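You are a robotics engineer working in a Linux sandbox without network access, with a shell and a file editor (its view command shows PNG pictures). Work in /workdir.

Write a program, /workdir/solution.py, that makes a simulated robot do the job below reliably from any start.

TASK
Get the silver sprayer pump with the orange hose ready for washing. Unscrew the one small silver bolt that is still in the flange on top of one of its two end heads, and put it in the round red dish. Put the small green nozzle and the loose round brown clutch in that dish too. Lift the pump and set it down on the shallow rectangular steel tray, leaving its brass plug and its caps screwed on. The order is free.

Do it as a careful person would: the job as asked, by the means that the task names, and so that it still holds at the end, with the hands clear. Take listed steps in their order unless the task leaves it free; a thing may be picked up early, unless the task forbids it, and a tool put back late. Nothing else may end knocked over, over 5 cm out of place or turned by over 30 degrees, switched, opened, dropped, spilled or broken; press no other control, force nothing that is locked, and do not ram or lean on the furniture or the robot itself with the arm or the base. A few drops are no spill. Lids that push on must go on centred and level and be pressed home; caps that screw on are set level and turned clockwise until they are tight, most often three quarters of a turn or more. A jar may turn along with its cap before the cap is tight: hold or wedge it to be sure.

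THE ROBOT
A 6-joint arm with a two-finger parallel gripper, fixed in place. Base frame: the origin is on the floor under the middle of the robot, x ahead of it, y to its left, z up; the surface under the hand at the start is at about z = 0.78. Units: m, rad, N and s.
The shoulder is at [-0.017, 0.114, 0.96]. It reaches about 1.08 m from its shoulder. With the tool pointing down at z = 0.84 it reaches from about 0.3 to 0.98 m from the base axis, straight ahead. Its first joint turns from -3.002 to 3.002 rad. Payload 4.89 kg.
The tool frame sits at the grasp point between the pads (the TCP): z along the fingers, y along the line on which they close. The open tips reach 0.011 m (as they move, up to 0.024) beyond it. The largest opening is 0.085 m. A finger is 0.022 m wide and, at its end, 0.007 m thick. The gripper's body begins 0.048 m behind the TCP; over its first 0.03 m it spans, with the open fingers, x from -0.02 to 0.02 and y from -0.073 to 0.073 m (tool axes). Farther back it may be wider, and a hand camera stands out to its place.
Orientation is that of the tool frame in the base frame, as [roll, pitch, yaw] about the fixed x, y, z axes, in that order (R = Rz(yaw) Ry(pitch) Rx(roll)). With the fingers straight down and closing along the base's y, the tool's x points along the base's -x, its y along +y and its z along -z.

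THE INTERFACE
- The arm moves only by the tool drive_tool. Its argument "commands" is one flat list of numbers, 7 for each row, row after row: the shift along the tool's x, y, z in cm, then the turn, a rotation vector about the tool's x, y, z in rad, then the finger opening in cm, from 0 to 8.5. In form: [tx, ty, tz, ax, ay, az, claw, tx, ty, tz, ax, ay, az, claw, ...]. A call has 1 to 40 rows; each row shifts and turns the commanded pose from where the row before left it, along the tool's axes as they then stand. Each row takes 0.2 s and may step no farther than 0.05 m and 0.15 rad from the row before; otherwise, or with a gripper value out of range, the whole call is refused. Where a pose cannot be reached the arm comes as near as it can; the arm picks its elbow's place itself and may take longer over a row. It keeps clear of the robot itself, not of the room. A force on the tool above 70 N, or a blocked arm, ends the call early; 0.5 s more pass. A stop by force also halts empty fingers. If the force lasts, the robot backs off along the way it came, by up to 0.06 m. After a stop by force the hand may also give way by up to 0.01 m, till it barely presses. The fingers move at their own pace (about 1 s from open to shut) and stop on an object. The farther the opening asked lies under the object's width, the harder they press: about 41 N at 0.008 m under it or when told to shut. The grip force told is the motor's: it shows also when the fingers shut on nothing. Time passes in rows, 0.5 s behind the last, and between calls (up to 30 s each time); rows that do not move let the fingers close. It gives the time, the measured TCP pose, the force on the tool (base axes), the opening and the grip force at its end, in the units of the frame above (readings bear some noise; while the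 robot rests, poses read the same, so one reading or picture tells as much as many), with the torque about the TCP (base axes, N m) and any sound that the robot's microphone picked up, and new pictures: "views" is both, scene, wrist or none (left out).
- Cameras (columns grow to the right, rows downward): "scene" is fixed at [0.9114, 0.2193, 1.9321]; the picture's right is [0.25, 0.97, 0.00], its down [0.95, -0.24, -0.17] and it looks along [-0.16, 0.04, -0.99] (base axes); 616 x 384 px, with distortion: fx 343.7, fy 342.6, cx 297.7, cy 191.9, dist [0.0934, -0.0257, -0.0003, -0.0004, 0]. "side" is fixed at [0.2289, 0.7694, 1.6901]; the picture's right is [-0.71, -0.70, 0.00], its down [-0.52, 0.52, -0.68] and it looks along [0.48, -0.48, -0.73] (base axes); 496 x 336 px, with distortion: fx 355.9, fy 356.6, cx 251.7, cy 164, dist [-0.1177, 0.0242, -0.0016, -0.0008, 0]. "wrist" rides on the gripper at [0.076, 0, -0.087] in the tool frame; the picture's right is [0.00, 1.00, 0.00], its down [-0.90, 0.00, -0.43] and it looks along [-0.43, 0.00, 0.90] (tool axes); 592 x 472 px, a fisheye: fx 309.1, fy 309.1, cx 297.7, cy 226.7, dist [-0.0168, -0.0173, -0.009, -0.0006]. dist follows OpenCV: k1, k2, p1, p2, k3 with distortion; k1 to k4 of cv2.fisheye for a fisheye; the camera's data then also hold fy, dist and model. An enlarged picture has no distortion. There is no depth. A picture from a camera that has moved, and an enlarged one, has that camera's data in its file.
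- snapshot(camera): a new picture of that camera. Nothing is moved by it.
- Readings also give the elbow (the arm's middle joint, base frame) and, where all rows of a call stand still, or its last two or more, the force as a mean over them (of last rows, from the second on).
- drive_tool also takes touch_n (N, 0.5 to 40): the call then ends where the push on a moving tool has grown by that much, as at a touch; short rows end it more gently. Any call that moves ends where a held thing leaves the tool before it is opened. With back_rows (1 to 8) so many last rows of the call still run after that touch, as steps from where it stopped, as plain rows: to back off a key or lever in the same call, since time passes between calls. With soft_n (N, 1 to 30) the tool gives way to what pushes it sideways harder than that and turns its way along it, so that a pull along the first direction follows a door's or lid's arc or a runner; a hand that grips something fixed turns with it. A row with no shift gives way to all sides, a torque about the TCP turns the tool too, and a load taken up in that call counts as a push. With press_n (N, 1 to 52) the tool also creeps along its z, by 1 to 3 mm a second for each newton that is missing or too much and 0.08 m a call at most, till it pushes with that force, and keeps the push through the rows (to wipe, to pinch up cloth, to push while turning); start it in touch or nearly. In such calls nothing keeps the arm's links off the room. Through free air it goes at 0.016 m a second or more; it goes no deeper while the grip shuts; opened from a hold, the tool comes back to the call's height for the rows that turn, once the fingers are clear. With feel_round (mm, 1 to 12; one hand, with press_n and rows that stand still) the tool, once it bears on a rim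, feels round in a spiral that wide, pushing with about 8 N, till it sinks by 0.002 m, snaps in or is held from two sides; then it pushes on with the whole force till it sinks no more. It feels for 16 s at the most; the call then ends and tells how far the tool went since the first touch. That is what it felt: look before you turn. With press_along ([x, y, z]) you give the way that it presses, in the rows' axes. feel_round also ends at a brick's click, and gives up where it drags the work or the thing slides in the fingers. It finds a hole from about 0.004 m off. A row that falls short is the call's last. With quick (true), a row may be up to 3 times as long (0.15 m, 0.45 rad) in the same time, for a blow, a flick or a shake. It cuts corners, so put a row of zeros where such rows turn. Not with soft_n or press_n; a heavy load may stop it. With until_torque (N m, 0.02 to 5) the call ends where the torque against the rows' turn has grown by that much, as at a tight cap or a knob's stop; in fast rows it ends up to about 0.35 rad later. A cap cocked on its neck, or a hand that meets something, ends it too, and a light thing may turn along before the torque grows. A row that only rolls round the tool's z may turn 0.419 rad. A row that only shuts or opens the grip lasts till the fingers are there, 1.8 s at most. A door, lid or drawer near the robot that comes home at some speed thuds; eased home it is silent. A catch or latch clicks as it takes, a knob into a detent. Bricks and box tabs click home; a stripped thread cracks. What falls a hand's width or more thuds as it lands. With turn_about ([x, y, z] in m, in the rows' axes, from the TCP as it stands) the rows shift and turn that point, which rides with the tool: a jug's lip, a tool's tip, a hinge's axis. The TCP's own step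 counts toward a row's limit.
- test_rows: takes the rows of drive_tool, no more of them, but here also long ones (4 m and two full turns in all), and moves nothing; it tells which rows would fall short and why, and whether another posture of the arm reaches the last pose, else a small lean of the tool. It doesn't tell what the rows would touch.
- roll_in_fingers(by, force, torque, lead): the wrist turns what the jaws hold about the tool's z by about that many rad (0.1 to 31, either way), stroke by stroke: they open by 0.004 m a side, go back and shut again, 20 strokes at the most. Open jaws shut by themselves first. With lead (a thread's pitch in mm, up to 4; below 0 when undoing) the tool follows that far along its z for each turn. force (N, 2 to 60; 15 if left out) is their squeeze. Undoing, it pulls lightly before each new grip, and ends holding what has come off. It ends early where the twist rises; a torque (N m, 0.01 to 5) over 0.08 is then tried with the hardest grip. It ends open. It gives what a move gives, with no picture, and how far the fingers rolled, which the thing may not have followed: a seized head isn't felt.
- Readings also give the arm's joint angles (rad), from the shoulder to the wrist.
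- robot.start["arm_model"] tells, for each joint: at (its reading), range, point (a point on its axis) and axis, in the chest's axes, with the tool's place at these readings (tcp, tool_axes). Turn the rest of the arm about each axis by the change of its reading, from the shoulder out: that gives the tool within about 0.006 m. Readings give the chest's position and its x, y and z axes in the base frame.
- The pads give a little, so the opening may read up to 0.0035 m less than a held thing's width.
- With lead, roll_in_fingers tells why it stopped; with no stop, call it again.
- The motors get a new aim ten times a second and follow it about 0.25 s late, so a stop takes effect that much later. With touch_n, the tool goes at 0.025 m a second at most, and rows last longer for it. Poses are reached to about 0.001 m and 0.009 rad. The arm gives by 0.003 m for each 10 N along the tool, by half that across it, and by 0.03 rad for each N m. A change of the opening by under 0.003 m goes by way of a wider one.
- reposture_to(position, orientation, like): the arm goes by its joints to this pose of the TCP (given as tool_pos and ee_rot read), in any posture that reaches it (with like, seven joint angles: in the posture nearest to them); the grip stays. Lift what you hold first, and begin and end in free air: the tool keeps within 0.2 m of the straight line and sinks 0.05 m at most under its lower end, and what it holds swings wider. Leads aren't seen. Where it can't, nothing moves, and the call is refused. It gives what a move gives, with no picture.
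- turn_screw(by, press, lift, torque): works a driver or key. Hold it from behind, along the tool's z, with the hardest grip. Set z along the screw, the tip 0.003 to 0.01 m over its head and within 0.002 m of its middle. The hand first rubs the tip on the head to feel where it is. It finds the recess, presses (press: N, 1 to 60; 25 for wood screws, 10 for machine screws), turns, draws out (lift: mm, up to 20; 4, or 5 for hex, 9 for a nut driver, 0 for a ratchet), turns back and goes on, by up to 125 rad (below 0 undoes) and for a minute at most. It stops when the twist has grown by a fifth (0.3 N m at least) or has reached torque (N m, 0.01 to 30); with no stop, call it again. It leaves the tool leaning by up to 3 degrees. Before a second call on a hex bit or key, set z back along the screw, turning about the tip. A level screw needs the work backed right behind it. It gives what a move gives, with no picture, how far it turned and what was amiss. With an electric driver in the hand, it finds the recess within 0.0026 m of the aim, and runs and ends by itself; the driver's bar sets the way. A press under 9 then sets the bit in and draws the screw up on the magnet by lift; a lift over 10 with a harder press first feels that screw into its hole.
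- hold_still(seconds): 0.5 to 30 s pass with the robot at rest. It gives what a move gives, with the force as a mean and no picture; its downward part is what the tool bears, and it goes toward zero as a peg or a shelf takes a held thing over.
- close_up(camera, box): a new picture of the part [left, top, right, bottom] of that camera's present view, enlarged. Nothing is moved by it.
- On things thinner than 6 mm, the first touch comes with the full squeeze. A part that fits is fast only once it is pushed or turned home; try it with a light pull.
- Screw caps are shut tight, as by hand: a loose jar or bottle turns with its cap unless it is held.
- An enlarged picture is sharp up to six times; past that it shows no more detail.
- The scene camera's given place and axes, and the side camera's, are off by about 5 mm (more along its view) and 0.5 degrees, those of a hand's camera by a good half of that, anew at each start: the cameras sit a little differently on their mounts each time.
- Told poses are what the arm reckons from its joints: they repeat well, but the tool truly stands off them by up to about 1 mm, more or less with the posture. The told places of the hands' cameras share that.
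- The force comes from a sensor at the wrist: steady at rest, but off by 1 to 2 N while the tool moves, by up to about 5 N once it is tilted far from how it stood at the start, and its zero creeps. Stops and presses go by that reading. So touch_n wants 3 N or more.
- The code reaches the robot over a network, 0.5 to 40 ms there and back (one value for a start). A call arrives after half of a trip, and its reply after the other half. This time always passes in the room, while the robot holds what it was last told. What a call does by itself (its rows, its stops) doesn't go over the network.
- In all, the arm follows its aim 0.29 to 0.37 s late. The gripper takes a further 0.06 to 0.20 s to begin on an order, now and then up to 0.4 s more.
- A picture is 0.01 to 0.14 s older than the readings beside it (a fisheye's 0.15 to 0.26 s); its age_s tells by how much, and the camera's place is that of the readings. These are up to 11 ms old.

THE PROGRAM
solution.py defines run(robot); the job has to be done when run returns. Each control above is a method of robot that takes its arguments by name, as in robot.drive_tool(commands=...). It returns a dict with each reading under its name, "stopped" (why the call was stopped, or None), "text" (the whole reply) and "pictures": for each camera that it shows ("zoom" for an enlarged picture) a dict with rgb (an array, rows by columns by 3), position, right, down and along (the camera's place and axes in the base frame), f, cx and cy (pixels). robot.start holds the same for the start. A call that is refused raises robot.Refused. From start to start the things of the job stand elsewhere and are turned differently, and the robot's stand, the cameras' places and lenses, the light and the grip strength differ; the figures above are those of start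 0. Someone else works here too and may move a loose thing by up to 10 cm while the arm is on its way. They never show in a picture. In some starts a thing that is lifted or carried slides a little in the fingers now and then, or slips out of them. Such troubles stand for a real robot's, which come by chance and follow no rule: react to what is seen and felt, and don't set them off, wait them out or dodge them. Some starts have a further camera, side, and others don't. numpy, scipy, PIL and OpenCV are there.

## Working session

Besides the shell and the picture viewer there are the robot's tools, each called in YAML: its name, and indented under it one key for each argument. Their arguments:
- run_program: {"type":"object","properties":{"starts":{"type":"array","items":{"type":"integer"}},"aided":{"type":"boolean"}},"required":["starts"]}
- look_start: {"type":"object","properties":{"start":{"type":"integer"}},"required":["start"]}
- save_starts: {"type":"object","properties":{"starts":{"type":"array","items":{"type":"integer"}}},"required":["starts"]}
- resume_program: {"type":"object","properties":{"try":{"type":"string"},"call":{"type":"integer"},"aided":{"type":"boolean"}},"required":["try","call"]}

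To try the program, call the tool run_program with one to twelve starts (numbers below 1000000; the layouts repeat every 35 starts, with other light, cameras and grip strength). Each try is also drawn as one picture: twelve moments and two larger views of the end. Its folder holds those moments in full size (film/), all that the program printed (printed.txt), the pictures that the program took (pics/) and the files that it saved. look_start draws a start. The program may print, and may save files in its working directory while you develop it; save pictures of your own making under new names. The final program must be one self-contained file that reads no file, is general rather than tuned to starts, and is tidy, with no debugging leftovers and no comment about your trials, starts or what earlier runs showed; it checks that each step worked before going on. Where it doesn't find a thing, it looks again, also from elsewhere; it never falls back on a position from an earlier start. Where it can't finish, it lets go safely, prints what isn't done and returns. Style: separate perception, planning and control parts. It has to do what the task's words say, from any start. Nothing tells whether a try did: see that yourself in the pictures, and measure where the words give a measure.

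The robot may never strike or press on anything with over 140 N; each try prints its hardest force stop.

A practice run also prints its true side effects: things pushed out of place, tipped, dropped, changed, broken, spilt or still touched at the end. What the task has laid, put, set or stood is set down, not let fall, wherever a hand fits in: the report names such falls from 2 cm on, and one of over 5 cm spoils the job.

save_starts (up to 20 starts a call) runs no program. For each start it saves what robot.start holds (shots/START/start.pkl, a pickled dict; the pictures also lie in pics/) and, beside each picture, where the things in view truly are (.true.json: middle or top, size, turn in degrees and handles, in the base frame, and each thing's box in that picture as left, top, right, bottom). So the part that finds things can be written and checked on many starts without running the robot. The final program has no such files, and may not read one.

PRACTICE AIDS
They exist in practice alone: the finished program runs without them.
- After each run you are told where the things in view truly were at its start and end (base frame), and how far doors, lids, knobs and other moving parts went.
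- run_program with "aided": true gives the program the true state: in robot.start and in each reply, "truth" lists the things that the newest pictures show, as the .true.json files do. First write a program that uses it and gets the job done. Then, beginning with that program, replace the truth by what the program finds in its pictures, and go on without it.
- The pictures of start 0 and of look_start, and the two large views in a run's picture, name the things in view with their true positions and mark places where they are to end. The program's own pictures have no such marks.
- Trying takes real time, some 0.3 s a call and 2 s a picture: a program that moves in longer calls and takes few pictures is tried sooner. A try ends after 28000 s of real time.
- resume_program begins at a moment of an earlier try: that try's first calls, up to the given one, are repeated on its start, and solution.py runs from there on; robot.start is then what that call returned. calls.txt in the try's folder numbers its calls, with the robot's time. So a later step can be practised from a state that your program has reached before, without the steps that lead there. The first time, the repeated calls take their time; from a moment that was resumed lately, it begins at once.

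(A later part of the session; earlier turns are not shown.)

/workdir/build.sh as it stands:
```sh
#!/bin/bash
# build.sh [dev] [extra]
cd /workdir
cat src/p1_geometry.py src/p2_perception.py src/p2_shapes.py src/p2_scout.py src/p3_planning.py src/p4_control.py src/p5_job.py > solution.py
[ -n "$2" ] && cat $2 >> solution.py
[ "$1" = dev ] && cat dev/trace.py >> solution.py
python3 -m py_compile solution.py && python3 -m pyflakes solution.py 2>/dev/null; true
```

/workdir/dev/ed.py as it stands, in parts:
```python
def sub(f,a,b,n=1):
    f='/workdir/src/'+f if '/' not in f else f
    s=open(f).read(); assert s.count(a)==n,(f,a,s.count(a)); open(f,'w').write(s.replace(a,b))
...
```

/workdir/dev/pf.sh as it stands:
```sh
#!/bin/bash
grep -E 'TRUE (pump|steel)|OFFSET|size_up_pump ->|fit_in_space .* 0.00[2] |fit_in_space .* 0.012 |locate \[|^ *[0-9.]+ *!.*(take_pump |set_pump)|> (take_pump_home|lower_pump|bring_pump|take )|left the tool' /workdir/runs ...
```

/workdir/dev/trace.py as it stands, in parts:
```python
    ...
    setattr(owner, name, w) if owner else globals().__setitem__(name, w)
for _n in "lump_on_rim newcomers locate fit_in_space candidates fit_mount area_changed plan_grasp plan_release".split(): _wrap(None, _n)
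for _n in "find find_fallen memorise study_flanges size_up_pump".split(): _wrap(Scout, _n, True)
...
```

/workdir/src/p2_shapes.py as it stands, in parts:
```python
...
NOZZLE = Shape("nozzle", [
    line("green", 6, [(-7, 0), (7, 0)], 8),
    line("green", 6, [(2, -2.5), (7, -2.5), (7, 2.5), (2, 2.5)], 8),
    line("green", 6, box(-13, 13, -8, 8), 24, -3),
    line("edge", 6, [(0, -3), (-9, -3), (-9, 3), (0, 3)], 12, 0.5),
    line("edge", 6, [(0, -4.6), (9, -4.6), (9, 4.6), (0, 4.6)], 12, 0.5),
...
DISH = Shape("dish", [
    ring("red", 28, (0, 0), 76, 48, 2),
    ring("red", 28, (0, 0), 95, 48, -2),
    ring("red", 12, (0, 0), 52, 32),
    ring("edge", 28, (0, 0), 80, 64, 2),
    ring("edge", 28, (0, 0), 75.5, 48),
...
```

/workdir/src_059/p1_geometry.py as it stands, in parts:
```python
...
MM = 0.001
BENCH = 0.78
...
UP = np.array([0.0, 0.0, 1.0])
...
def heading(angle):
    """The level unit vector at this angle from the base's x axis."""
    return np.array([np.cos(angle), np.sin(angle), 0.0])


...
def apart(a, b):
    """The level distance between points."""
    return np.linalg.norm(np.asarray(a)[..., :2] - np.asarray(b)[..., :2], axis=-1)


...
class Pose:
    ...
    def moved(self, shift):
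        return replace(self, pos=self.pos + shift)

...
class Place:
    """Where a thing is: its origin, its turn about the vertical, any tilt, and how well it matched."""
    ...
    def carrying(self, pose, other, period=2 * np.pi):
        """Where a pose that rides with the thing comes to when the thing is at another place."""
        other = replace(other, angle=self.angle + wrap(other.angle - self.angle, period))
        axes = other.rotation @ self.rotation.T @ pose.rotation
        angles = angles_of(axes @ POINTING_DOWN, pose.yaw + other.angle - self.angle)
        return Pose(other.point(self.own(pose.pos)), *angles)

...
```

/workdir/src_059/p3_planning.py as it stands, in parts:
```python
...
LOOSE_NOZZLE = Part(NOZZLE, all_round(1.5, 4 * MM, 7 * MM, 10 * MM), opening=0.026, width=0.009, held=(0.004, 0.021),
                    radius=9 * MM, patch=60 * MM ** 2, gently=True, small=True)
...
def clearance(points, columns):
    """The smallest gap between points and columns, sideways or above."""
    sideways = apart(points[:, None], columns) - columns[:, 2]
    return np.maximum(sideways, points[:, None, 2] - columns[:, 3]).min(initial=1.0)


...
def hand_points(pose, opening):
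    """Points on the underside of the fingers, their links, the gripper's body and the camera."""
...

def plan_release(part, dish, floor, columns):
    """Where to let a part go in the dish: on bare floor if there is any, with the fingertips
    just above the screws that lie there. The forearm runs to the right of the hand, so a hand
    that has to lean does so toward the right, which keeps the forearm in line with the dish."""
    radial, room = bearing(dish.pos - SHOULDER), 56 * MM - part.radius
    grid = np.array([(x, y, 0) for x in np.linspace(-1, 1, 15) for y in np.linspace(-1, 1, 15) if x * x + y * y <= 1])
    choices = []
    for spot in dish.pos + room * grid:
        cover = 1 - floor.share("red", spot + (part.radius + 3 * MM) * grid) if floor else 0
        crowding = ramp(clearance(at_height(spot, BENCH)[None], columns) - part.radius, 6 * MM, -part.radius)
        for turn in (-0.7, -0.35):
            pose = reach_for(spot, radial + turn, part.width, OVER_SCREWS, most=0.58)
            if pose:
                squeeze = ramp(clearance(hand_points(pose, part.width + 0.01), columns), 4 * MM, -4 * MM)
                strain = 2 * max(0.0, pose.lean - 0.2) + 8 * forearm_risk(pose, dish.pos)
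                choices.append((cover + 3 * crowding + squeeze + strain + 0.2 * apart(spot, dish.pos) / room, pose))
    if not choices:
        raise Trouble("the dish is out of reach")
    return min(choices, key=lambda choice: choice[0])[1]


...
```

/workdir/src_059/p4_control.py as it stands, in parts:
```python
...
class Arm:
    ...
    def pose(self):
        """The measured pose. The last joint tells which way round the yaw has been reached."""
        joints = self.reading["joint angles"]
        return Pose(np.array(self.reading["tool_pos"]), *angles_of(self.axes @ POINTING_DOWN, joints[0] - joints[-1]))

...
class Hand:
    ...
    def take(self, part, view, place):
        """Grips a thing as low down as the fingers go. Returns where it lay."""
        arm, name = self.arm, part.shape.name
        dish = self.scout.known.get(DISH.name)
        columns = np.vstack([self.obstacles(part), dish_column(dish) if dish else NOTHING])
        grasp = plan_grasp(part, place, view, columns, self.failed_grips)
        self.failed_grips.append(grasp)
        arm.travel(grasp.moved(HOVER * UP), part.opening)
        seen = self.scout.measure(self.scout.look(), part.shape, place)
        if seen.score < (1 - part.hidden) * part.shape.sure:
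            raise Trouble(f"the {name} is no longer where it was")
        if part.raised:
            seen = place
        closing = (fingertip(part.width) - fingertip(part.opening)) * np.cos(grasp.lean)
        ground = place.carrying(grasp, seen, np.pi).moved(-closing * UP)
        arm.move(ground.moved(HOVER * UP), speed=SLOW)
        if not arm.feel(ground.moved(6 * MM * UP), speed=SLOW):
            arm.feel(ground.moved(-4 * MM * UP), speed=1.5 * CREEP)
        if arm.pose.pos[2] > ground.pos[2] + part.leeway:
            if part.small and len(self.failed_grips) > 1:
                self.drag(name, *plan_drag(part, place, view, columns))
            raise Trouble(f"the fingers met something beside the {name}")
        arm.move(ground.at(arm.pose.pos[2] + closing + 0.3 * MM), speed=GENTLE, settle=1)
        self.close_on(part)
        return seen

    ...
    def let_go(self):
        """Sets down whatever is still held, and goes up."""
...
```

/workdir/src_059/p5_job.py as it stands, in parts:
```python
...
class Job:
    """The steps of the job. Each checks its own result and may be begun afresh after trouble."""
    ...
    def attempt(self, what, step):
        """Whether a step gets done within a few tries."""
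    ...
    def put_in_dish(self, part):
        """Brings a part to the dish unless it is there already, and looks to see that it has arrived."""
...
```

run_program:
  starts: [149,64,83]

```text
start 149: the program ran to its end; ended at 1043 s after 530 calls; force stops 0; side effects: none; picture: runs/061_start149/film.png
truly, at the start (base frame, m): green nozzle middle [0.644, 0.36, 0.784], turned -158.0 degrees; red tank lid middle [1.044, 0.045, 0.794], turned 83.0 degrees; sprayer pump middle [0.769, 0.475, 0.825], turned -82.0 degrees; steel parts tray middle [0.45, 0.23, 0.791], turned -90.0 degrees; loose clutch middle [0.646, 0.321, 0.785], turned -90.0 degrees; small screwdriver middle [0.595, 0.049, 0.786], turned 162.0 degrees; blue rag middle [0.72, 0.067, 0.793]; 10 mm spanner middle [0.729, 0.333, 0.783], turned -92.0 degrees; grease cup middle [0.775, 0.381, 0.833], turned 98.0 degrees; 4.5 mm T-handle hex key middle [0.666, -0.032, 0.785], turned -80.0 degrees; clutch drum middle [0.693, 0.464, 0.825], turned to 0.0 degrees (shut 0.0, open 360.0); long T-spanner middle [0.702, -0.014, 0.796], turned 16.0 degrees; head bolt middle [0.843, 0.363, 0.853], turned -82.0 degrees; 3 mm T-handle hex key middle [0.714, -0.048, 0.787], turned -117.0 degrees; short T-spanner middle [0.544, 0.51, 0.786], turned 18.0 degrees; 4 mm T-handle hex key middle [0.794, -0.009, 0.785], turned -86.0 degrees
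truly, at the end (base frame, m): green nozzle middle [1.056, 0.076, 0.788], turned 130.0 degrees; red tank lid middle [1.045, 0.045, 0.794], turned 84.0 degrees; sprayer pump middle [0.449, 0.23, 0.827], turned -1.0 degrees; steel parts tray middle [0.449, 0.23, 0.791], turned -90.0 degrees; loose clutch middle [1.015, 0.047, 0.794], turned -60.0 degrees; 20 mm hexagon screw middle [1.01, 0.035, 0.788], turned -33.0 degrees; 14 mm hexagon screw middle [1.011, 0.022, 0.788], turned 128.0 degrees; plunger seal middle [0.998, 0.049, 0.787], turned 83.0 degrees; long socket screw middle [1.036, 0.017, 0.788], turned -38.0 degrees; long socket screw middle [1.03, 0.079, 0.788], turned 12.0 degrees; thick rusty nut middle [1.045, 0.045, 0.787], turned 84.0 degrees; stubby screw middle [1.037, -0.002, 0.789], turned -66.0 degrees; valve seat middle [1.062, 0.054, 0.789], turned 84.0 degrees; head bolt middle [1.041, 0.093, 0.789], turned -135.0 degrees; head bolt middle [1.058, 0.005, 0.789], turned 67.0 degrees; long M6 bolt middle [1.063, 0.084, 0.789], turned 72.0 degrees
truly, parts that move: clutch drum turns from 0 (shut) to 360 (open) degrees: 0 at the start, 0 to 0 on the way, -0 at the end; clutch rotor turns from 0 (shut) to 360 (open) degrees: 0 at the start, 0 to 0 on the way, 0 at the end; primer bulb slides from 0 (shut) to 6 (open) mm: -0 at the start, -0 to -0 on the way, -0 at the end; starter handle slides from 0 (shut) to 450 (open) mm: -0 at the start, -0 to -0 on the way, -0 at the end
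While trying to put the nozzle in the dish: the nozzle has slipped out of the fingers.
While trying to put the nozzle in the dish: the fingers met something beside the nozzle.
While trying to put the nozzle in the dish: the hand cannot get at the nozzle.
While trying to put the nozzle in the dish: the hand cannot get at the nozzle.
While trying to put the nozzle in the dish: the hand cannot get at the nozzle.
While trying to put the nozzle in the dish: the hand cannot get at the nozzle.
While trying to unscrew the bolt and put it in the dish: the 10 mm spanner has slipped out of the fingers.
While trying to put the nozzle in the dish: the fingers met something beside the nozzle.
While trying to put the nozzle in the dish: the hand cannot get at the nozzle.

start 64: the program ran to its end; ended at 738 s after 324 calls; force stops 0; side effects: none; picture: runs/061_start64/film.png
truly, at the start (base frame, m): green nozzle middle [0.644, 0.36, 0.784], turned -158.0 degrees; red tank lid middle [0.992, 0.002, 0.794], turned -105.0 degrees; sprayer pump middle [0.77, 0.475, 0.825], turned -82.0 degrees; steel parts tray middle [0.45, 0.23, 0.791], turned -90.0 degrees; loose clutch middle [0.646, 0.32, 0.785], turned -90.0 degrees; short T-spanner middle [0.544, 0.51, 0.786], turned 18.0 degrees; clutch drum middle [0.693, 0.464, 0.825], turned to 0.0 degrees (shut 0.0, open 360.0); clutch rotor middle [0.425, 0.675, 0.84], turned to -0.0 degrees (shut 0.0, open 360.0); stripped engine middle [0.451, 0.697, 0.844], turned -90.0 degrees
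truly, at the end (base frame, m): green nozzle middle [1.025, -0.034, 0.788], turned 143.0 degrees; red tank lid middle [0.992, 0.002, 0.794], turned -105.0 degrees; right head's rear bolt hole middle [0.569, 0.289, 0.851], turned 0.0 degrees; sprayer pump middle [0.447, 0.233, 0.826], turned 0.0 degrees; steel parts tray middle [0.45, 0.23, 0.791], turned -90.0 degrees; loose clutch middle [0.993, 0.003, 0.797], turned -173.0 degrees; drain plug middle [0.448, 0.286, 0.866], turned 0.0 degrees; clutch drum middle [0.447, 0.156, 0.826], turned to 0.0 degrees (shut 0.0, open 360.0); grease cup middle [0.353, 0.226, 0.834], turned 180.0 degrees; grease cup middle [0.541, 0.225, 0.834], turned 180.0 degrees; oil cap middle [0.448, 0.321, 0.83], turned 0.0 degrees; small screwdriver middle [0.595, 0.049, 0.786], turned 162.0 degrees; 4.5 mm T-handle hex key middle [0.666, -0.032, 0.785], turned -80.0 degrees; blue rag middle [0.72, 0.067, 0.793]; long T-spanner middle [0.702, -0.014, 0.796], turned 16.0 degrees; 10 mm spanner middle [0.726, 0.332, 0.783], turned -92.0 degrees
truly, parts that move: clutch drum turns from 0 (shut) to 360 (open) degrees: 0 at the start, 0 to 0 on the way, 0 at the end; clutch rotor turns from 0 (shut) to 360 (open) degrees: -0 at the start, -0 to -0 on the way, 0 at the end; primer bulb slides from 0 (shut) to 6 (open) mm: -0 at the start, -0 to -0 on the way, -0 at the end; clutch rotor turns from 0 (shut) to 360 (open) degrees: 0 at the start, 0 to 0 on the way, 0 at the end; clutch rotor turns from 0 (shut) to 360 (open) degrees: -0 at the start, -0 to -0 on the way, -0 at the end

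start 83: the program ran to its end; ended at 723 s after 317 calls; force stops 0; side effects: none; picture: runs/061_start83/film.png
truly, at the start (base frame, m): green nozzle middle [0.644, 0.31, 0.784], turned -158.0 degrees; red tank lid middle [0.993, -0.018, 0.794], turned 168.0 degrees; sprayer pump middle [0.769, 0.425, 0.825], turned -82.0 degrees; steel parts tray middle [0.45, 0.18, 0.791], turned -90.0 degrees; loose clutch middle [0.646, 0.271, 0.785], turned -90.0 degrees; clutch rotor middle [0.425, 0.625, 0.84], turned to -0.0 degrees (shut 0.0, open 360.0); primer bulb middle [0.395, 0.688, 0.873], slid to -0.0 (shut 0.0, open 0.006); stripped engine middle [0.451, 0.647, 0.844], turned -90.0 degrees; short T-spanner middle [0.544, 0.46, 0.786], turned 18.0 degrees
truly, at the end (base frame, m): green nozzle middle [0.952, -0.017, 0.788], turned -179.0 degrees; red tank lid middle [0.993, -0.018, 0.794], turned 168.0 degrees; right head's rear bolt hole middle [0.571, 0.237, 0.85], turned -1.0 degrees; sprayer pump middle [0.449, 0.18, 0.827], turned -1.0 degrees; steel parts tray middle [0.45, 0.18, 0.791], turned -90.0 degrees; loose clutch middle [0.993, -0.021, 0.797], turned -170.0 degrees; drain plug middle [0.449, 0.234, 0.866], turned -1.0 degrees; clutch drum middle [0.448, 0.103, 0.829], turned to 0.1 degrees (shut 0.0, open 360.0); grease cup middle [0.355, 0.174, 0.835], turned 179.0 degrees; grease cup middle [0.543, 0.172, 0.835], turned 179.0 degrees; oil cap middle [0.45, 0.268, 0.829], turned -1.0 degrees; small screwdriver middle [0.595, -0.001, 0.786], turned 162.0 degrees; 4.5 mm T-handle hex key middle [0.666, -0.082, 0.785], turned -80.0 degrees; blue rag middle [0.72, 0.017, 0.793]; long T-spanner middle [0.702, -0.064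, 0.796], turned 16.0 degrees; 10 mm spanner middle [0.73, 0.283, 0.783], turned -92.0 degrees
truly, parts that move: clutch rotor turns from 0 (shut) to 360 (open) degrees: -0 at the start, -0 to -0 on the way, 0 at the end; primer bulb slides from 0 (shut) to 6 (open) mm: -0 at the start, -0 to -0 on the way, -0 at the end; clutch drum turns from 0 (shut) to 360 (open) degrees: 0 at the start, 0 to 0.2 on the way, 0.1 at the end
```

```bash
cd /workdir && for s in 149 64 83; do grep "fit_mount" runs/061_start$s/log.txt | sed 's/.*-> //' ; done; grep -n "nozzle" runs/061_start149/log.txt | grep -v "> find\|> put\|> look\|> fetch\| 0.13 ->" | cut -c1-190 | sed -n 1,60p
```

```text
[[-1.3 -0.3  5.2  2.2 -0.5 -2.4] P(805.1 481.3 780.0 a8.0 s0.50)] 
[[-1.4 -1.   5.7 -2.1 -0.9 -1.6] P(449.6 268.5 780.0 a89.1 s0.52)] 
[[-1.2 -0.8  5.8 -0.7 -0.8 -2. ] P(449.5 268.4 780.0 a89.3 s0.54)] 
[[ 2.8 -2.9 -8.4  0.3 -0.6 -0.9] P(804.8 479.5 780.0 a8.1 s0.52)] 
[[ 2.9 -2.8 -7.3  0.8 -0.4 -1.6] P(447.5 268.3 780.0 a89.5 s0.54)] 
[[ 0.7 -0.3  6.6  4.3  0.5 -4.5] P(805.5 431.4 780.0 a8.0 s0.49)] 
[[ 0.4 -0.5  7.2  3.3  0.6 -3.3] P(448.7 217.9 780.0 a89.3 s0.53)] 
101:  77.1    candidates V nozzle -> [] 
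103:  81.2    candidates V21 nozzle -> [P(644.1 360.8 780.0 a29.8 s0.74)] 
106:  83.8    locate V23 nozzle P(644.5 361.9 780.0 a23.0 s0.75) 0.008 0.3 -> P(644.6 361.7 780.0 a29.0 s0.78) 
108:  83.8   > take  nozzle V22 P(644.6 361.7 780.0 a29.0 s0.78)
109:  83.8    plan_grasp nozzle P(644.6 361.7 780.0 a29.0 s0.78) V22 arr [] -> T(644.6 361.7 804.4 y29.0 l0.0) 
111:  86.0    locate V25 nozzle P(644.6 361.7 780.0 a29.0 s0.78) 0.008 0.3 -> P(642.7 360.9 780.0 a28.0 s0.75) 
120:  96.2  > lay_in_dish  nozzle P(1044.6 46.3 780.0 a0.0 s0.69)  0.0244
121:  96.2   plan_release nozzle P(1044.6 46.3 780.0 a0.0 s0.69)  [[1014.5   45.5   26.   800. ]] -> T(1037.2 92.3 824.3 y-37.4 l25.8) 
146: 116.1    locate V31 nozzle P(968.0 9.2 780.0 a-45.7 s0.59) 0.008 0.3 -> P(967.9 7.9 780.0 a-10.7 s0.59) 
148: 116.1   > take  nozzle V30 P(967.9 7.9 780.0 a-10.7 s0.59)
149: 116.1    plan_grasp nozzle P(967.9 7.9 780.0 a-10.7 s0.59) V30 arr [] -> T(961.8 4.5 804.4 y29.3 l0.0) 
151: 119.3    locate V33 nozzle P(967.9 7.9 780.0 a-10.7 s0.59) 0.008 0.3 -> P(969.2 7.3 780.0 a10.0 s0.63) 
154: 123.0   ! take Trouble('the fingers met something beside the nozzle')
155: 123.0  ! fetch Trouble('the fingers met something beside the nozzle')
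156: 123.0 ! put_in_dish Trouble('the fingers met something beside the nozzle')
175: 132.1    locate V38 nozzle P(971.8 4.7 780.0 a-182.8 s0.64) 0.008 0.3 -> P(971.7 5.9 780.0 a-174.2 s0.67) 
177: 132.1   > take  nozzle V37 P(971.7 5.9 780.0 a-174.2 s0.67)
178: 132.1    plan_grasp nozzle P(971.7 5.9 780.0 a-174.2 s0.67) V37 arr [T(961.8 4.5 804.4 y29.3 l0.0)] -> T(962.7 1.5 804.4 y25.8 l0.0) 
180: 135.3    locate V40 nozzle P(971.7 5.9 780.0 a-174.2 s0.67) 0.008 0.3 -> P(971.0 7.9 780.0 a-156.1 s0.76) 
183: 138.8    ! plan_grasp Trouble('the hand cannot get at the nozzle')
184: 138.8   ! take Trouble('the hand cannot get at the nozzle')
185: 138.8  ! fetch Trouble('the hand cannot get at the nozzle')
186: 138.8 ! put_in_dish Trouble('the hand cannot get at the nozzle')
205: 147.8    locate V45 nozzle P(967.4 9.4 780.0 a-56.7 s0.60) 0.008 0.3 -> P(965.7 8.9 780.0 a-28.9 s0.58) 
207: 147.8   > take  nozzle V44 P(965.7 8.9 780.0 a-28.9 s0.58)
208: 147.8    plan_grasp nozzle P(965.7 8.9 780.0 a-28.9 s0.58) V44 arr [T(961.8 4.5 804.4 y29.3 l0.0) T(962.7 1.5 804.4 y25.8 l0.0)] -> T(959.2 6.4 804.4 y21.1 l0.0) 
210: 150.8    locate V47 nozzle P(965.7 8.9 780.0 a-28.9 s0.58) 0.008 0.3 -> P(968.7 7.0 780.0 a7.2 s0.66) 
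213: 154.9    ! plan_grasp Trouble('the hand cannot get at the nozzle')
214: 154.9   ! take Trouble('the hand cannot get at the nozzle')
215: 154.9  ! fetch Trouble('the hand cannot get at the nozzle')
216: 154.9 ! put_in_dish Trouble('the hand cannot get at the nozzle')
235: 164.3    locate V52 nozzle P(972.3 6.4 780.0 a-172.4 s0.65) 0.008 0.3 -> P(972.0 6.4 780.0 a-185.4 s0.69) 
237: 164.3   > take  nozzle V51 P(972.0 6.4 780.0 a-185.4 s0.69)
238: 164.3    plan_grasp nozzle P(972.0 6.4 780.0 a-185.4 s0.69) V51 arr [T(961.8 4.5 804.4 y29.3 l0.0) T(962.7 1.5 804.4 y25.8 l0.0) T(959.2 6.4 804.4 y21.1 l0.0)] -> T(962.9 2.2 804.4 y24.
240: 167.4    locate V54 nozzle P(972.0 6.4 780.0 a-185.4 s0.69) 0.008 0.3 -> P(971.1 7.6 780.0 a-157.5 s0.76) 
243: 171.3    ! plan_grasp Trouble('the hand cannot get at the nozzle')
244: 171.3   ! take Trouble('the hand cannot get at the nozzle')
245: 171.3  ! fetch Trouble('the hand cannot get at the nozzle')
246: 171.3 ! put_in_dish Trouble('the hand cannot get at the nozzle')
265: 180.4    locate V59 nozzle P(967.5 9.6 780.0 a-62.1 s0.61) 0.008 0.3 -> P(966.6 10.2 780.0 a-63.6 s0.57) 
267: 180.4   > take  nozzle V58 P(966.6 10.2 780.0 a-63.6 s0.57)
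268: 180.4    plan_grasp nozzle P(966.6 10.2 780.0 a-63.6 s0.57) V58 arr [T(961.8 4.5 804.4 y29.3 l0.0) T(962.7 1.5 804.4 y25.8 l0.0) T(959.2 6.4 804.4 y21.1 l0.0) T(962.9 2.2 804.4 y24.6 l0
270: 183.3    locate V61 nozzle P(966.6 10.2 780.0 a-63.6 s0.57) 0.008 0.3 -> P(966.9 8.1 780.0 a-23.0 s0.54) 
273: 187.6    ! plan_grasp Trouble('the hand cannot get at the nozzle')
274: 187.6   ! take Trouble('the hand cannot get at the nozzle')
275: 187.6  ! fetch Trouble('the hand cannot get at the nozzle')
276: 187.6 ! put_in_dish Trouble('the hand cannot get at the nozzle')
813: 974.7    locate V158 nozzle P(971.8 7.0 780.0 a-164.8 s0.65) 0.008 0.3 -> P(971.1 7.0 780.0 a-180.3 s0.68) 
815: 974.7   > take  nozzle V157 P(971.1 7.0 780.0 a-180.3 s0.68)
816: 974.7    plan_grasp nozzle P(971.1 7.0 780.0 a-180.3 s0.68) V157 arr [] -> T(962.4 2.0 804.4 y29.7 l0.0) 
818: 978.0    locate V160 nozzle P(971.1 7.0 780.0 a-180.3 s0.68) 0.008 0.3 -> P(970.7 8.1 780.0 a-156.4 s0.76) 
821: 981.7   ! take Trouble('the fingers met something beside the nozzle')
822: 981.7  ! fetch Trouble('the fingers met something beside the nozzle')
823: 981.7 ! put_in_dish Trouble('the fingers met something beside the nozzle')
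842: 990.8    locate V165 nozzle P(972.2 6.2 780.0 a-179.1 s0.65) 0.008 0.3 -> P(971.8 7.0 780.0 a-173.9 s0.68) 
844: 990.8   > take  nozzle V164 P(971.8 7.0 780.0 a-173.9 s0.68)
845: 990.8    plan_grasp nozzle P(971.8 7.0 780.0 a-173.9 s0.68) V164 arr [T(962.4 2.0 804.4 y29.7 l0.0)] -> T(962.9 2.6 804.4 y26.1 l0.0) 
847: 994.1    locate V167 nozzle P(971.8 7.0 780.0 a-173.9 s0.68) 0.008 0.3 -> P(970.6 7.8 780.0 a-157.6 s0.77) 
850: 997.7    ! plan_grasp Trouble('the hand cannot get at the nozzle')
851: 997.7   ! take Trouble('the hand cannot get at the nozzle')
```

```bash
cd /workdir && sed -n '121,130p;150,154p;850,900p' runs/061_start149/log.txt | grep -v "find\|look_into\|0.13 ->" | cut -c1-170; python3 - <<'EOF'
import cv2,numpy as np,re
L=open('/workdir/runs/061_start149/log.txt').read()
ns=[31,33,38,40,165]+[int(n) for n in re.findall(r'locate V(\d+) nozzle P\([^)]*\) 0.008',L)][-2:]
a=[cv2.resize(cv2.imread('/workdir/runs/061_start149/V%03d.jpg'%n),(380,380)) for n in [30]+ns]
cv2.imwrite('/workdir/v/a.png',np.vstack([np.hstack(a[i:i+4]) for i in range(0,len(a),4)]))
EOF
```

```text
  96.2   plan_release nozzle P(1044.6 46.3 780.0 a0.0 s0.69)  [[1014.5   45.5   26.   800. ]] -> T(1037.2 92.3 824.3 y-37.4 l25.8) 
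  96.2   . #59 rows 40  -> [991.   72.5 849.2] F[-0.9 -0.7 -1.6] Mz 0.08 w6.1 g0 stopped in row 40: the held thing left the tool; the commanded pose is now the measured o
 105.8  ! lay_in_dish Slipped()
 105.8 ! put_in_dish Slipped()
 105.8 > let_go 
 105.8  > release 
 105.8   . #60 rows 3  -> [990.9  72.4 849.2] F[-0.9 -0.5 -1.1] Mz 0.09 w13.9 g0 
 107.2   . #61 rows 6  -> [990.8  71.8 879.8] F[-1.3 -0.9 -1.3] Mz 0.13 w13.9 g0 
 109.0  . #62 rows 4  -> [ 990.4   71.9 1000.7] F[-1.3 -0.7 -1.4] Mz 0.11 w13.9 g0 
 110.4 > put_in_dish  nozzle
 116.1    . #72 rows 11  -> [961.6   4.  864.3] F[-0.3  0.   0.2] Mz 0.01 w25.8 g0 
 119.3    locate V33 nozzle P(967.9 7.9 780.0 a-10.7 s0.59) 0.008 0.3 -> P(969.2 7.3 780.0 a10.0 s0.63) 
 119.3    . #75 rows 4  -> [964.7   1.3 863.6] F[-0.3  0.4  0.2] Mz 0.02 w25.8 g0 
 120.8    . #76 rows 11 touch -> [964.4   1.1 832.8] F[-0.7  0.3  0.7] Mz 0.02 w25.8 g0 stopped in row 8: the force on the tool changed by as much as was asked; the comma
 123.0   ! take Trouble('the fingers met something beside the nozzle')
 997.7    ! plan_grasp Trouble('the hand cannot get at the nozzle')
 997.7   ! take Trouble('the hand cannot get at the nozzle')
 997.7  ! fetch Trouble('the hand cannot get at the nozzle')
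 997.7 ! put_in_dish Trouble('the hand cannot get at the nozzle')
 997.7 > let_go 
 997.7  > release 
 997.7   . #500 rows 3  -> [963.3   1.3 831.2] F[-0.8 -0.1  0.5] Mz 0.01 w33.7 g0 
 999.1   . #501 rows 6  -> [963.2   1.6 860.3] F[-1.   0.2 -0.3] Mz 0.02 w33.7 g0 
1000.9  . #502 rows 4  -> [933.4   0.6 999.7] F[-0.8  0.4 -0.4] Mz 0.02 w33.7 g0 
1002.3 > put_in_dish  nozzle
1002.3    . #503 rows 9  -> [1000.7   44.6  999.7] F[-1.4 -0.3  0.1] Mz 0.03 w33.7 g0 
1004.7    locate V169 dish P(1043.4 45.5 780.0 a0.0 s0.67) 0.008 0.3 -> P(1045.0 47.3 780.0 a0.0 s0.69) 
1004.7   lump_on_rim V170 P(1045.0 47.3 780.0 a0.0 s0.69) -> None 
1004.7  > fetch  nozzle V168 P(1045.0 47.3 780.0 a0.0 s0.69) None
1004.7    . #507 rows 4  -> [960.1   7.3 999.9] F[-0.8  0.2  0.2] Mz 0.01 w33.7 g0 
1006.4    locate V172 nozzle P(971.7 6.2 780.0 a-183.0 s0.65) 0.008 0.3 -> P(971.4 7.4 780.0 a-174.1 s0.67) 
1006.4   > take  nozzle V171 P(971.4 7.4 780.0 a-174.1 s0.67)
1006.4    plan_grasp nozzle P(971.4 7.4 780.0 a-174.1 s0.67) V171 arr [T(962.4 2.0 804.4 y29.7 l0.0) T(962.9 2.6 804.4 y26.1 l0.0)] -> T(962.4 3.0 804.4 y25.9 l0.0) 
1006.4    . #510 rows 11  -> [961.2   3.1 863.6] F[-1.1 -0.1  0.4] Mz -0.01 w25.5 g0 
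1009.7    locate V174 nozzle P(971.4 7.4 780.0 a-174.1 s0.67) 0.008 0.3 -> P(970.9 7.4 780.0 a-157.3 s0.76) 
1009.7    . #513 rows 3  -> [962.8   1.2 863.4] F[-0.9  0.   0.2] Mz 0.02 w25.5 g0 
1011.0    . #514 rows 11 touch -> [962.6   1.2 809.6] F[-0.5  0.4  0.3] Mz 0.03 w25.5 g0 
1013.9    . #515 rows 9 touch -> [962.5   1.4 805. ] F[-1.1  0.1  0.7] Mz 0.05 w25.5 g0 stopped in row 6: the force on the tool changed by as much as was asked; the comma
1015.6    . #516 rows 2  -> [963.3   0.4 806.1] F[-0.9  0.2  0.1] Mz 0.01 w25.5 g0 
1016.6    . #517 rows 3  -> [963.3   0.4 806.1] F[-1.1 -0.1 -0.1] Mz 0.01 w8.8 g29 
1018.8    . #518 rows 3  -> [963.3   0.4 806.1] F[-0.9  0.   0.1] Mz 0.00 w8.5 g19 
1020.6   take -> P(970.9 7.4 780.0 a-157.3 s0.76) 
1020.6  fetch -> 0.0244 
1020.6  > lay_in_dish  nozzle P(1045.0 47.3 780.0 a0.0 s0.69)  0.0244
1020.6   plan_release nozzle P(1045.0 47.3 780.0 a0.0 s0.69)  arr -> T(1049.9 74.0 824.1 y-37.4 l30.1) 
1020.6   . #519 rows 31  -> [1050.2   74.5  849.8] F[-2.  -1.3 -1.8] Mz 0.19 w8.5 g19 
1028.4   . #521 rows 13 touch -> [1049.9   74.4  823.7] F[-1.5 -1.  -1.3] Mz 0.17 w8.8 g20 
1031.7   > release 
1031.7    . #522 rows 3  -> [1049.9   74.3  823.7] F[-1.4 -0.9 -1.3] Mz 0.14 w16.7 g0 
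1033.1    . #523 rows 6  -> [1049.9   74.4  853.4] F[-1.5 -1.5 -1.9] Mz 0.16 w16.7 g0 
1034.9    . #524 rows 14  -> [1001.2   45.4  999.8] F[-1.2 -0.1  0.3] Mz 0.02 w16.7 g0 
1038.3    locate V177 dish P(1044.0 45.7 780.0 a0.0 s0.67) 0.008 0.3 -> P(1045.6 47.5 780.0 a0.0 s0.69) 
1038.3   lump_on_rim V178 P(1045.6 47.5 780.0 a0.0 s0.69) -> None 
```

View /workdir/v/a.png

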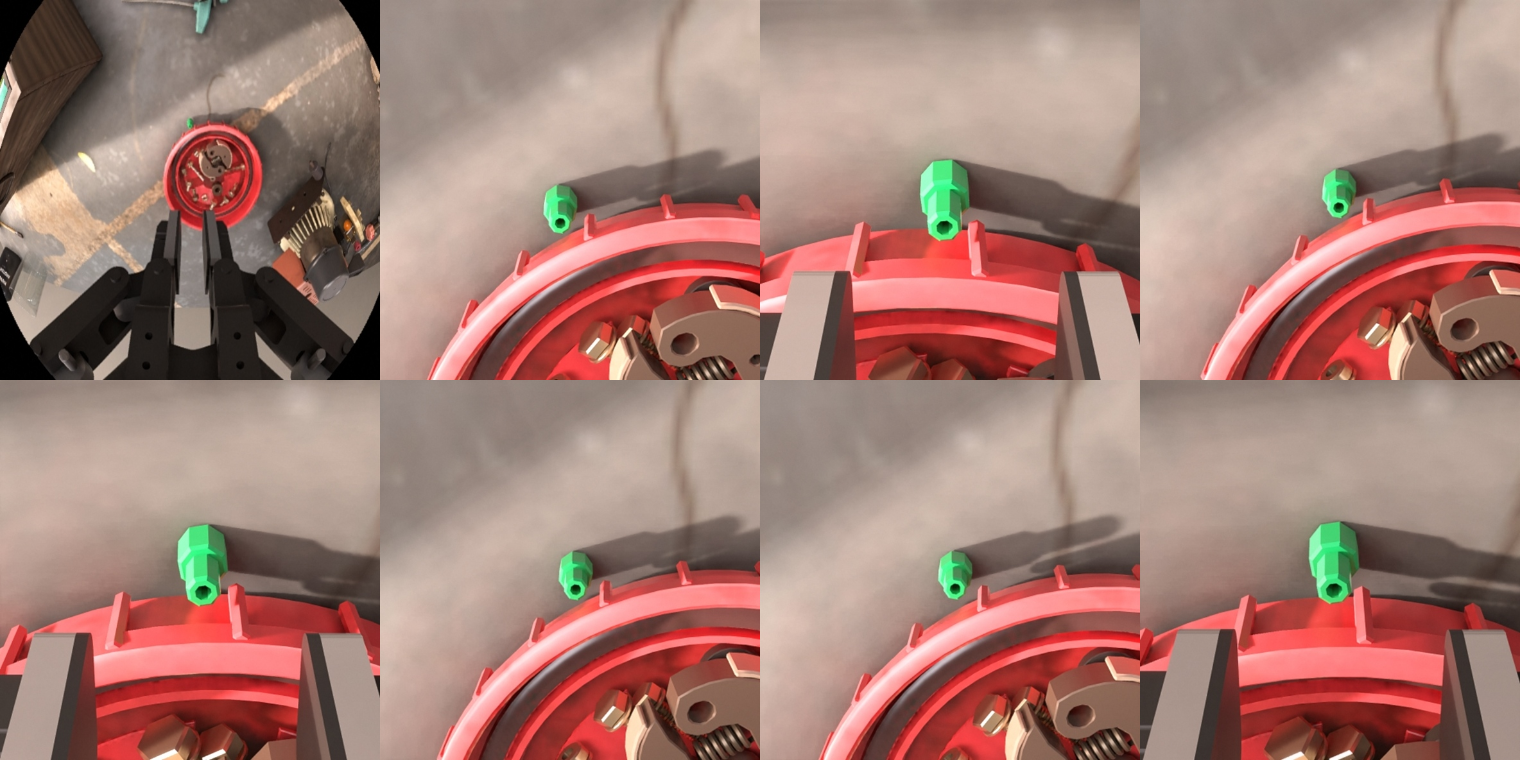

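```bash
cd /workdir && cat > /tmp/e.py <<'EOF'
exec(open('/workdir/dev/ed.py').read())
sub('p3_planning.py', '''def plan_release(''', '''def with_room(grasp, opening, columns):
    """A grip, shifted and turned by as little as keeps the hand a few millimetres off the things beside it."""
    def cost(pose):
        change = apart(pose.pos, grasp.pos) + 5 * MM * abs(pose.yaw - grasp.yaw)
        return change - 2 * min(clearance(hand_points(pose, opening), columns), 3 * MM)

    shifts = [far * MM * heading(way) for far in range(5) for way in np.radians(range(0, 360, 30))]
    return min((replace(grasp.moved(shift), yaw=grasp.yaw + turn) for shift in shifts for turn in (0, -0.2, 0.2)),
               key=cost)


def plan_release(''')
sub('p4_control.py', "        ground = place.carrying(grasp, seen, np.pi).moved(-closing * UP)\n", "        ground = with_room(place.carrying(grasp, seen, np.pi), part.opening, columns).moved(-closing * UP)\n")
sub('/workdir/dev/trace.py', '"lump_on_rim newcomers', '"with_room lump_on_rim newcomers')
EOF
python3 /tmp/e.py && cat > dev/x13.py <<'EOF'


def run(robot):
    job = Job(robot); arm, scout, hand = job.arm, job.scout, job.hand
    hand.let_go()
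    scout.mount = MM * np.array([-1.3, -0.3, 5.2, 2.2, -0.5, -2.4])
    scout.known[DISH.name] = Place(np.array([1.044, 0.045, BENCH]))
    scout.known[NOZZLE.name] = Place(np.array([0.92, 0.0, BENCH]))
    print(job.attempt("nozzle", lambda: job.put_in_dish(LOOSE_NOZZLE)))
EOF
./build.sh dev dev/x13.py; awk 'length>120{print FILENAME": "FNR}' src/*.py; sed -n 58,64p runs/061_start149/calls.txt
```

```text
58 96.2 s drive_tool
59 105.8 s drive_tool
60 107.2 s drive_tool
61 109.0 s drive_tool
62 110.4 s drive_tool
63 112.8 s drive_tool
64 112.8 s snapshot
```

resume_program:
  try: "061_start149"
  call: 62

```text
start 149: the program ran to its end; ended at 150 s after 32 calls; force stops 0; side effects: none; picture: runs/062_start149/film.png
truly, at the start (base frame, m): green nozzle middle [0.644, 0.36, 0.784], turned -158.0 degrees; red tank lid middle [1.044, 0.045, 0.794], turned 83.0 degrees; sprayer pump middle [0.769, 0.475, 0.825], turned -82.0 degrees; steel parts tray middle [0.45, 0.23, 0.791], turned -90.0 degrees; loose clutch middle [0.646, 0.321, 0.785], turned -90.0 degrees; small screwdriver middle [0.595, 0.049, 0.786], turned 162.0 degrees; blue rag middle [0.72, 0.067, 0.793]; 10 mm spanner middle [0.729, 0.333, 0.783], turned -92.0 degrees; grease cup middle [0.775, 0.381, 0.833], turned 98.0 degrees; 4.5 mm T-handle hex key middle [0.666, -0.032, 0.785], turned -80.0 degrees; clutch drum middle [0.693, 0.464, 0.825], turned to 0.0 degrees (shut 0.0, open 360.0); long T-spanner middle [0.702, -0.014, 0.796], turned 16.0 degrees; head bolt middle [0.843, 0.363, 0.853], turned -82.0 degrees; 3 mm T-handle hex key middle [0.714, -0.048, 0.787], turned -117.0 degrees; short T-spanner middle [0.544, 0.51, 0.786], turned 18.0 degrees;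 4 mm T-handle hex key middle [0.794, -0.009, 0.785], turned -86.0 degrees
truly, at the end (base frame, m): green nozzle middle [1.022, 0.072, 0.793], turned -176.0 degrees; red tank lid middle [1.044, 0.045, 0.794], turned 83.0 degrees; sprayer pump middle [0.769, 0.475, 0.825], turned -82.0 degrees; steel parts tray middle [0.45, 0.23, 0.791], turned -90.0 degrees; loose clutch middle [1.014, 0.043, 0.794], turned -57.0 degrees; 20 mm hexagon screw middle [1.01, 0.033, 0.788], turned -31.0 degrees; 14 mm hexagon screw middle [1.01, 0.02, 0.789], turned 138.0 degrees; plunger seal middle [0.997, 0.045, 0.787], turned 85.0 degrees; long socket screw middle [1.034, 0.017, 0.788], turned -39.0 degrees; long socket screw middle [1.03, 0.079, 0.788], turned 8.0 degrees; thick rusty nut middle [1.044, 0.045, 0.787], turned 83.0 degrees; stubby screw middle [1.035, -0.002, 0.789], turned -67.0 degrees; valve seat middle [1.061, 0.054, 0.789], turned 83.0 degrees; head bolt middle [1.056, 0.004, 0.789], turned 66.0 degrees; long M6 bolt middle [1.062, 0.083, 0.788], turned 72.0 degrees; head bolt middle [1.07, 0.015, 0.789], turned 125.0 degrees
truly, parts that move: clutch drum turns from 0 (shut) to 360 (open) degrees: 0 at the start, 0 to 0 on the way, 0 at the end; clutch rotor turns from 0 (shut) to 360 (open) degrees: 0 at the start, 0 to 0 on the way, 0 at the end; primer bulb slides from 0 (shut) to 6 (open) mm: -0 at the start, -0 to -0 on the way, -0 at the end; starter handle slides from 0 (shut) to 450 (open) mm: -0 at the start, -0 to -0 on the way, -0 at the end
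True
```

```bash
cd /workdir && grep "with_room" runs/062_start149/log.txt | cut -c1-200; ./build.sh && rm -rf src_063 && cp -r src src_063 && wc -l solution.py && awk 'length>120' solution.py | wc -l && grep -c "open(\|pickle\|imwrite\|truth" solution.py
```

```text
 123.5    with_room T(962.8 5.0 804.4 y19.0 l-0.0) 0.026 [[1044.6   46.8   81.   808. ]] -> T(960.2 3.5 804.4 y30.4 l-0.0) 
1790 solution.py
0
0
```

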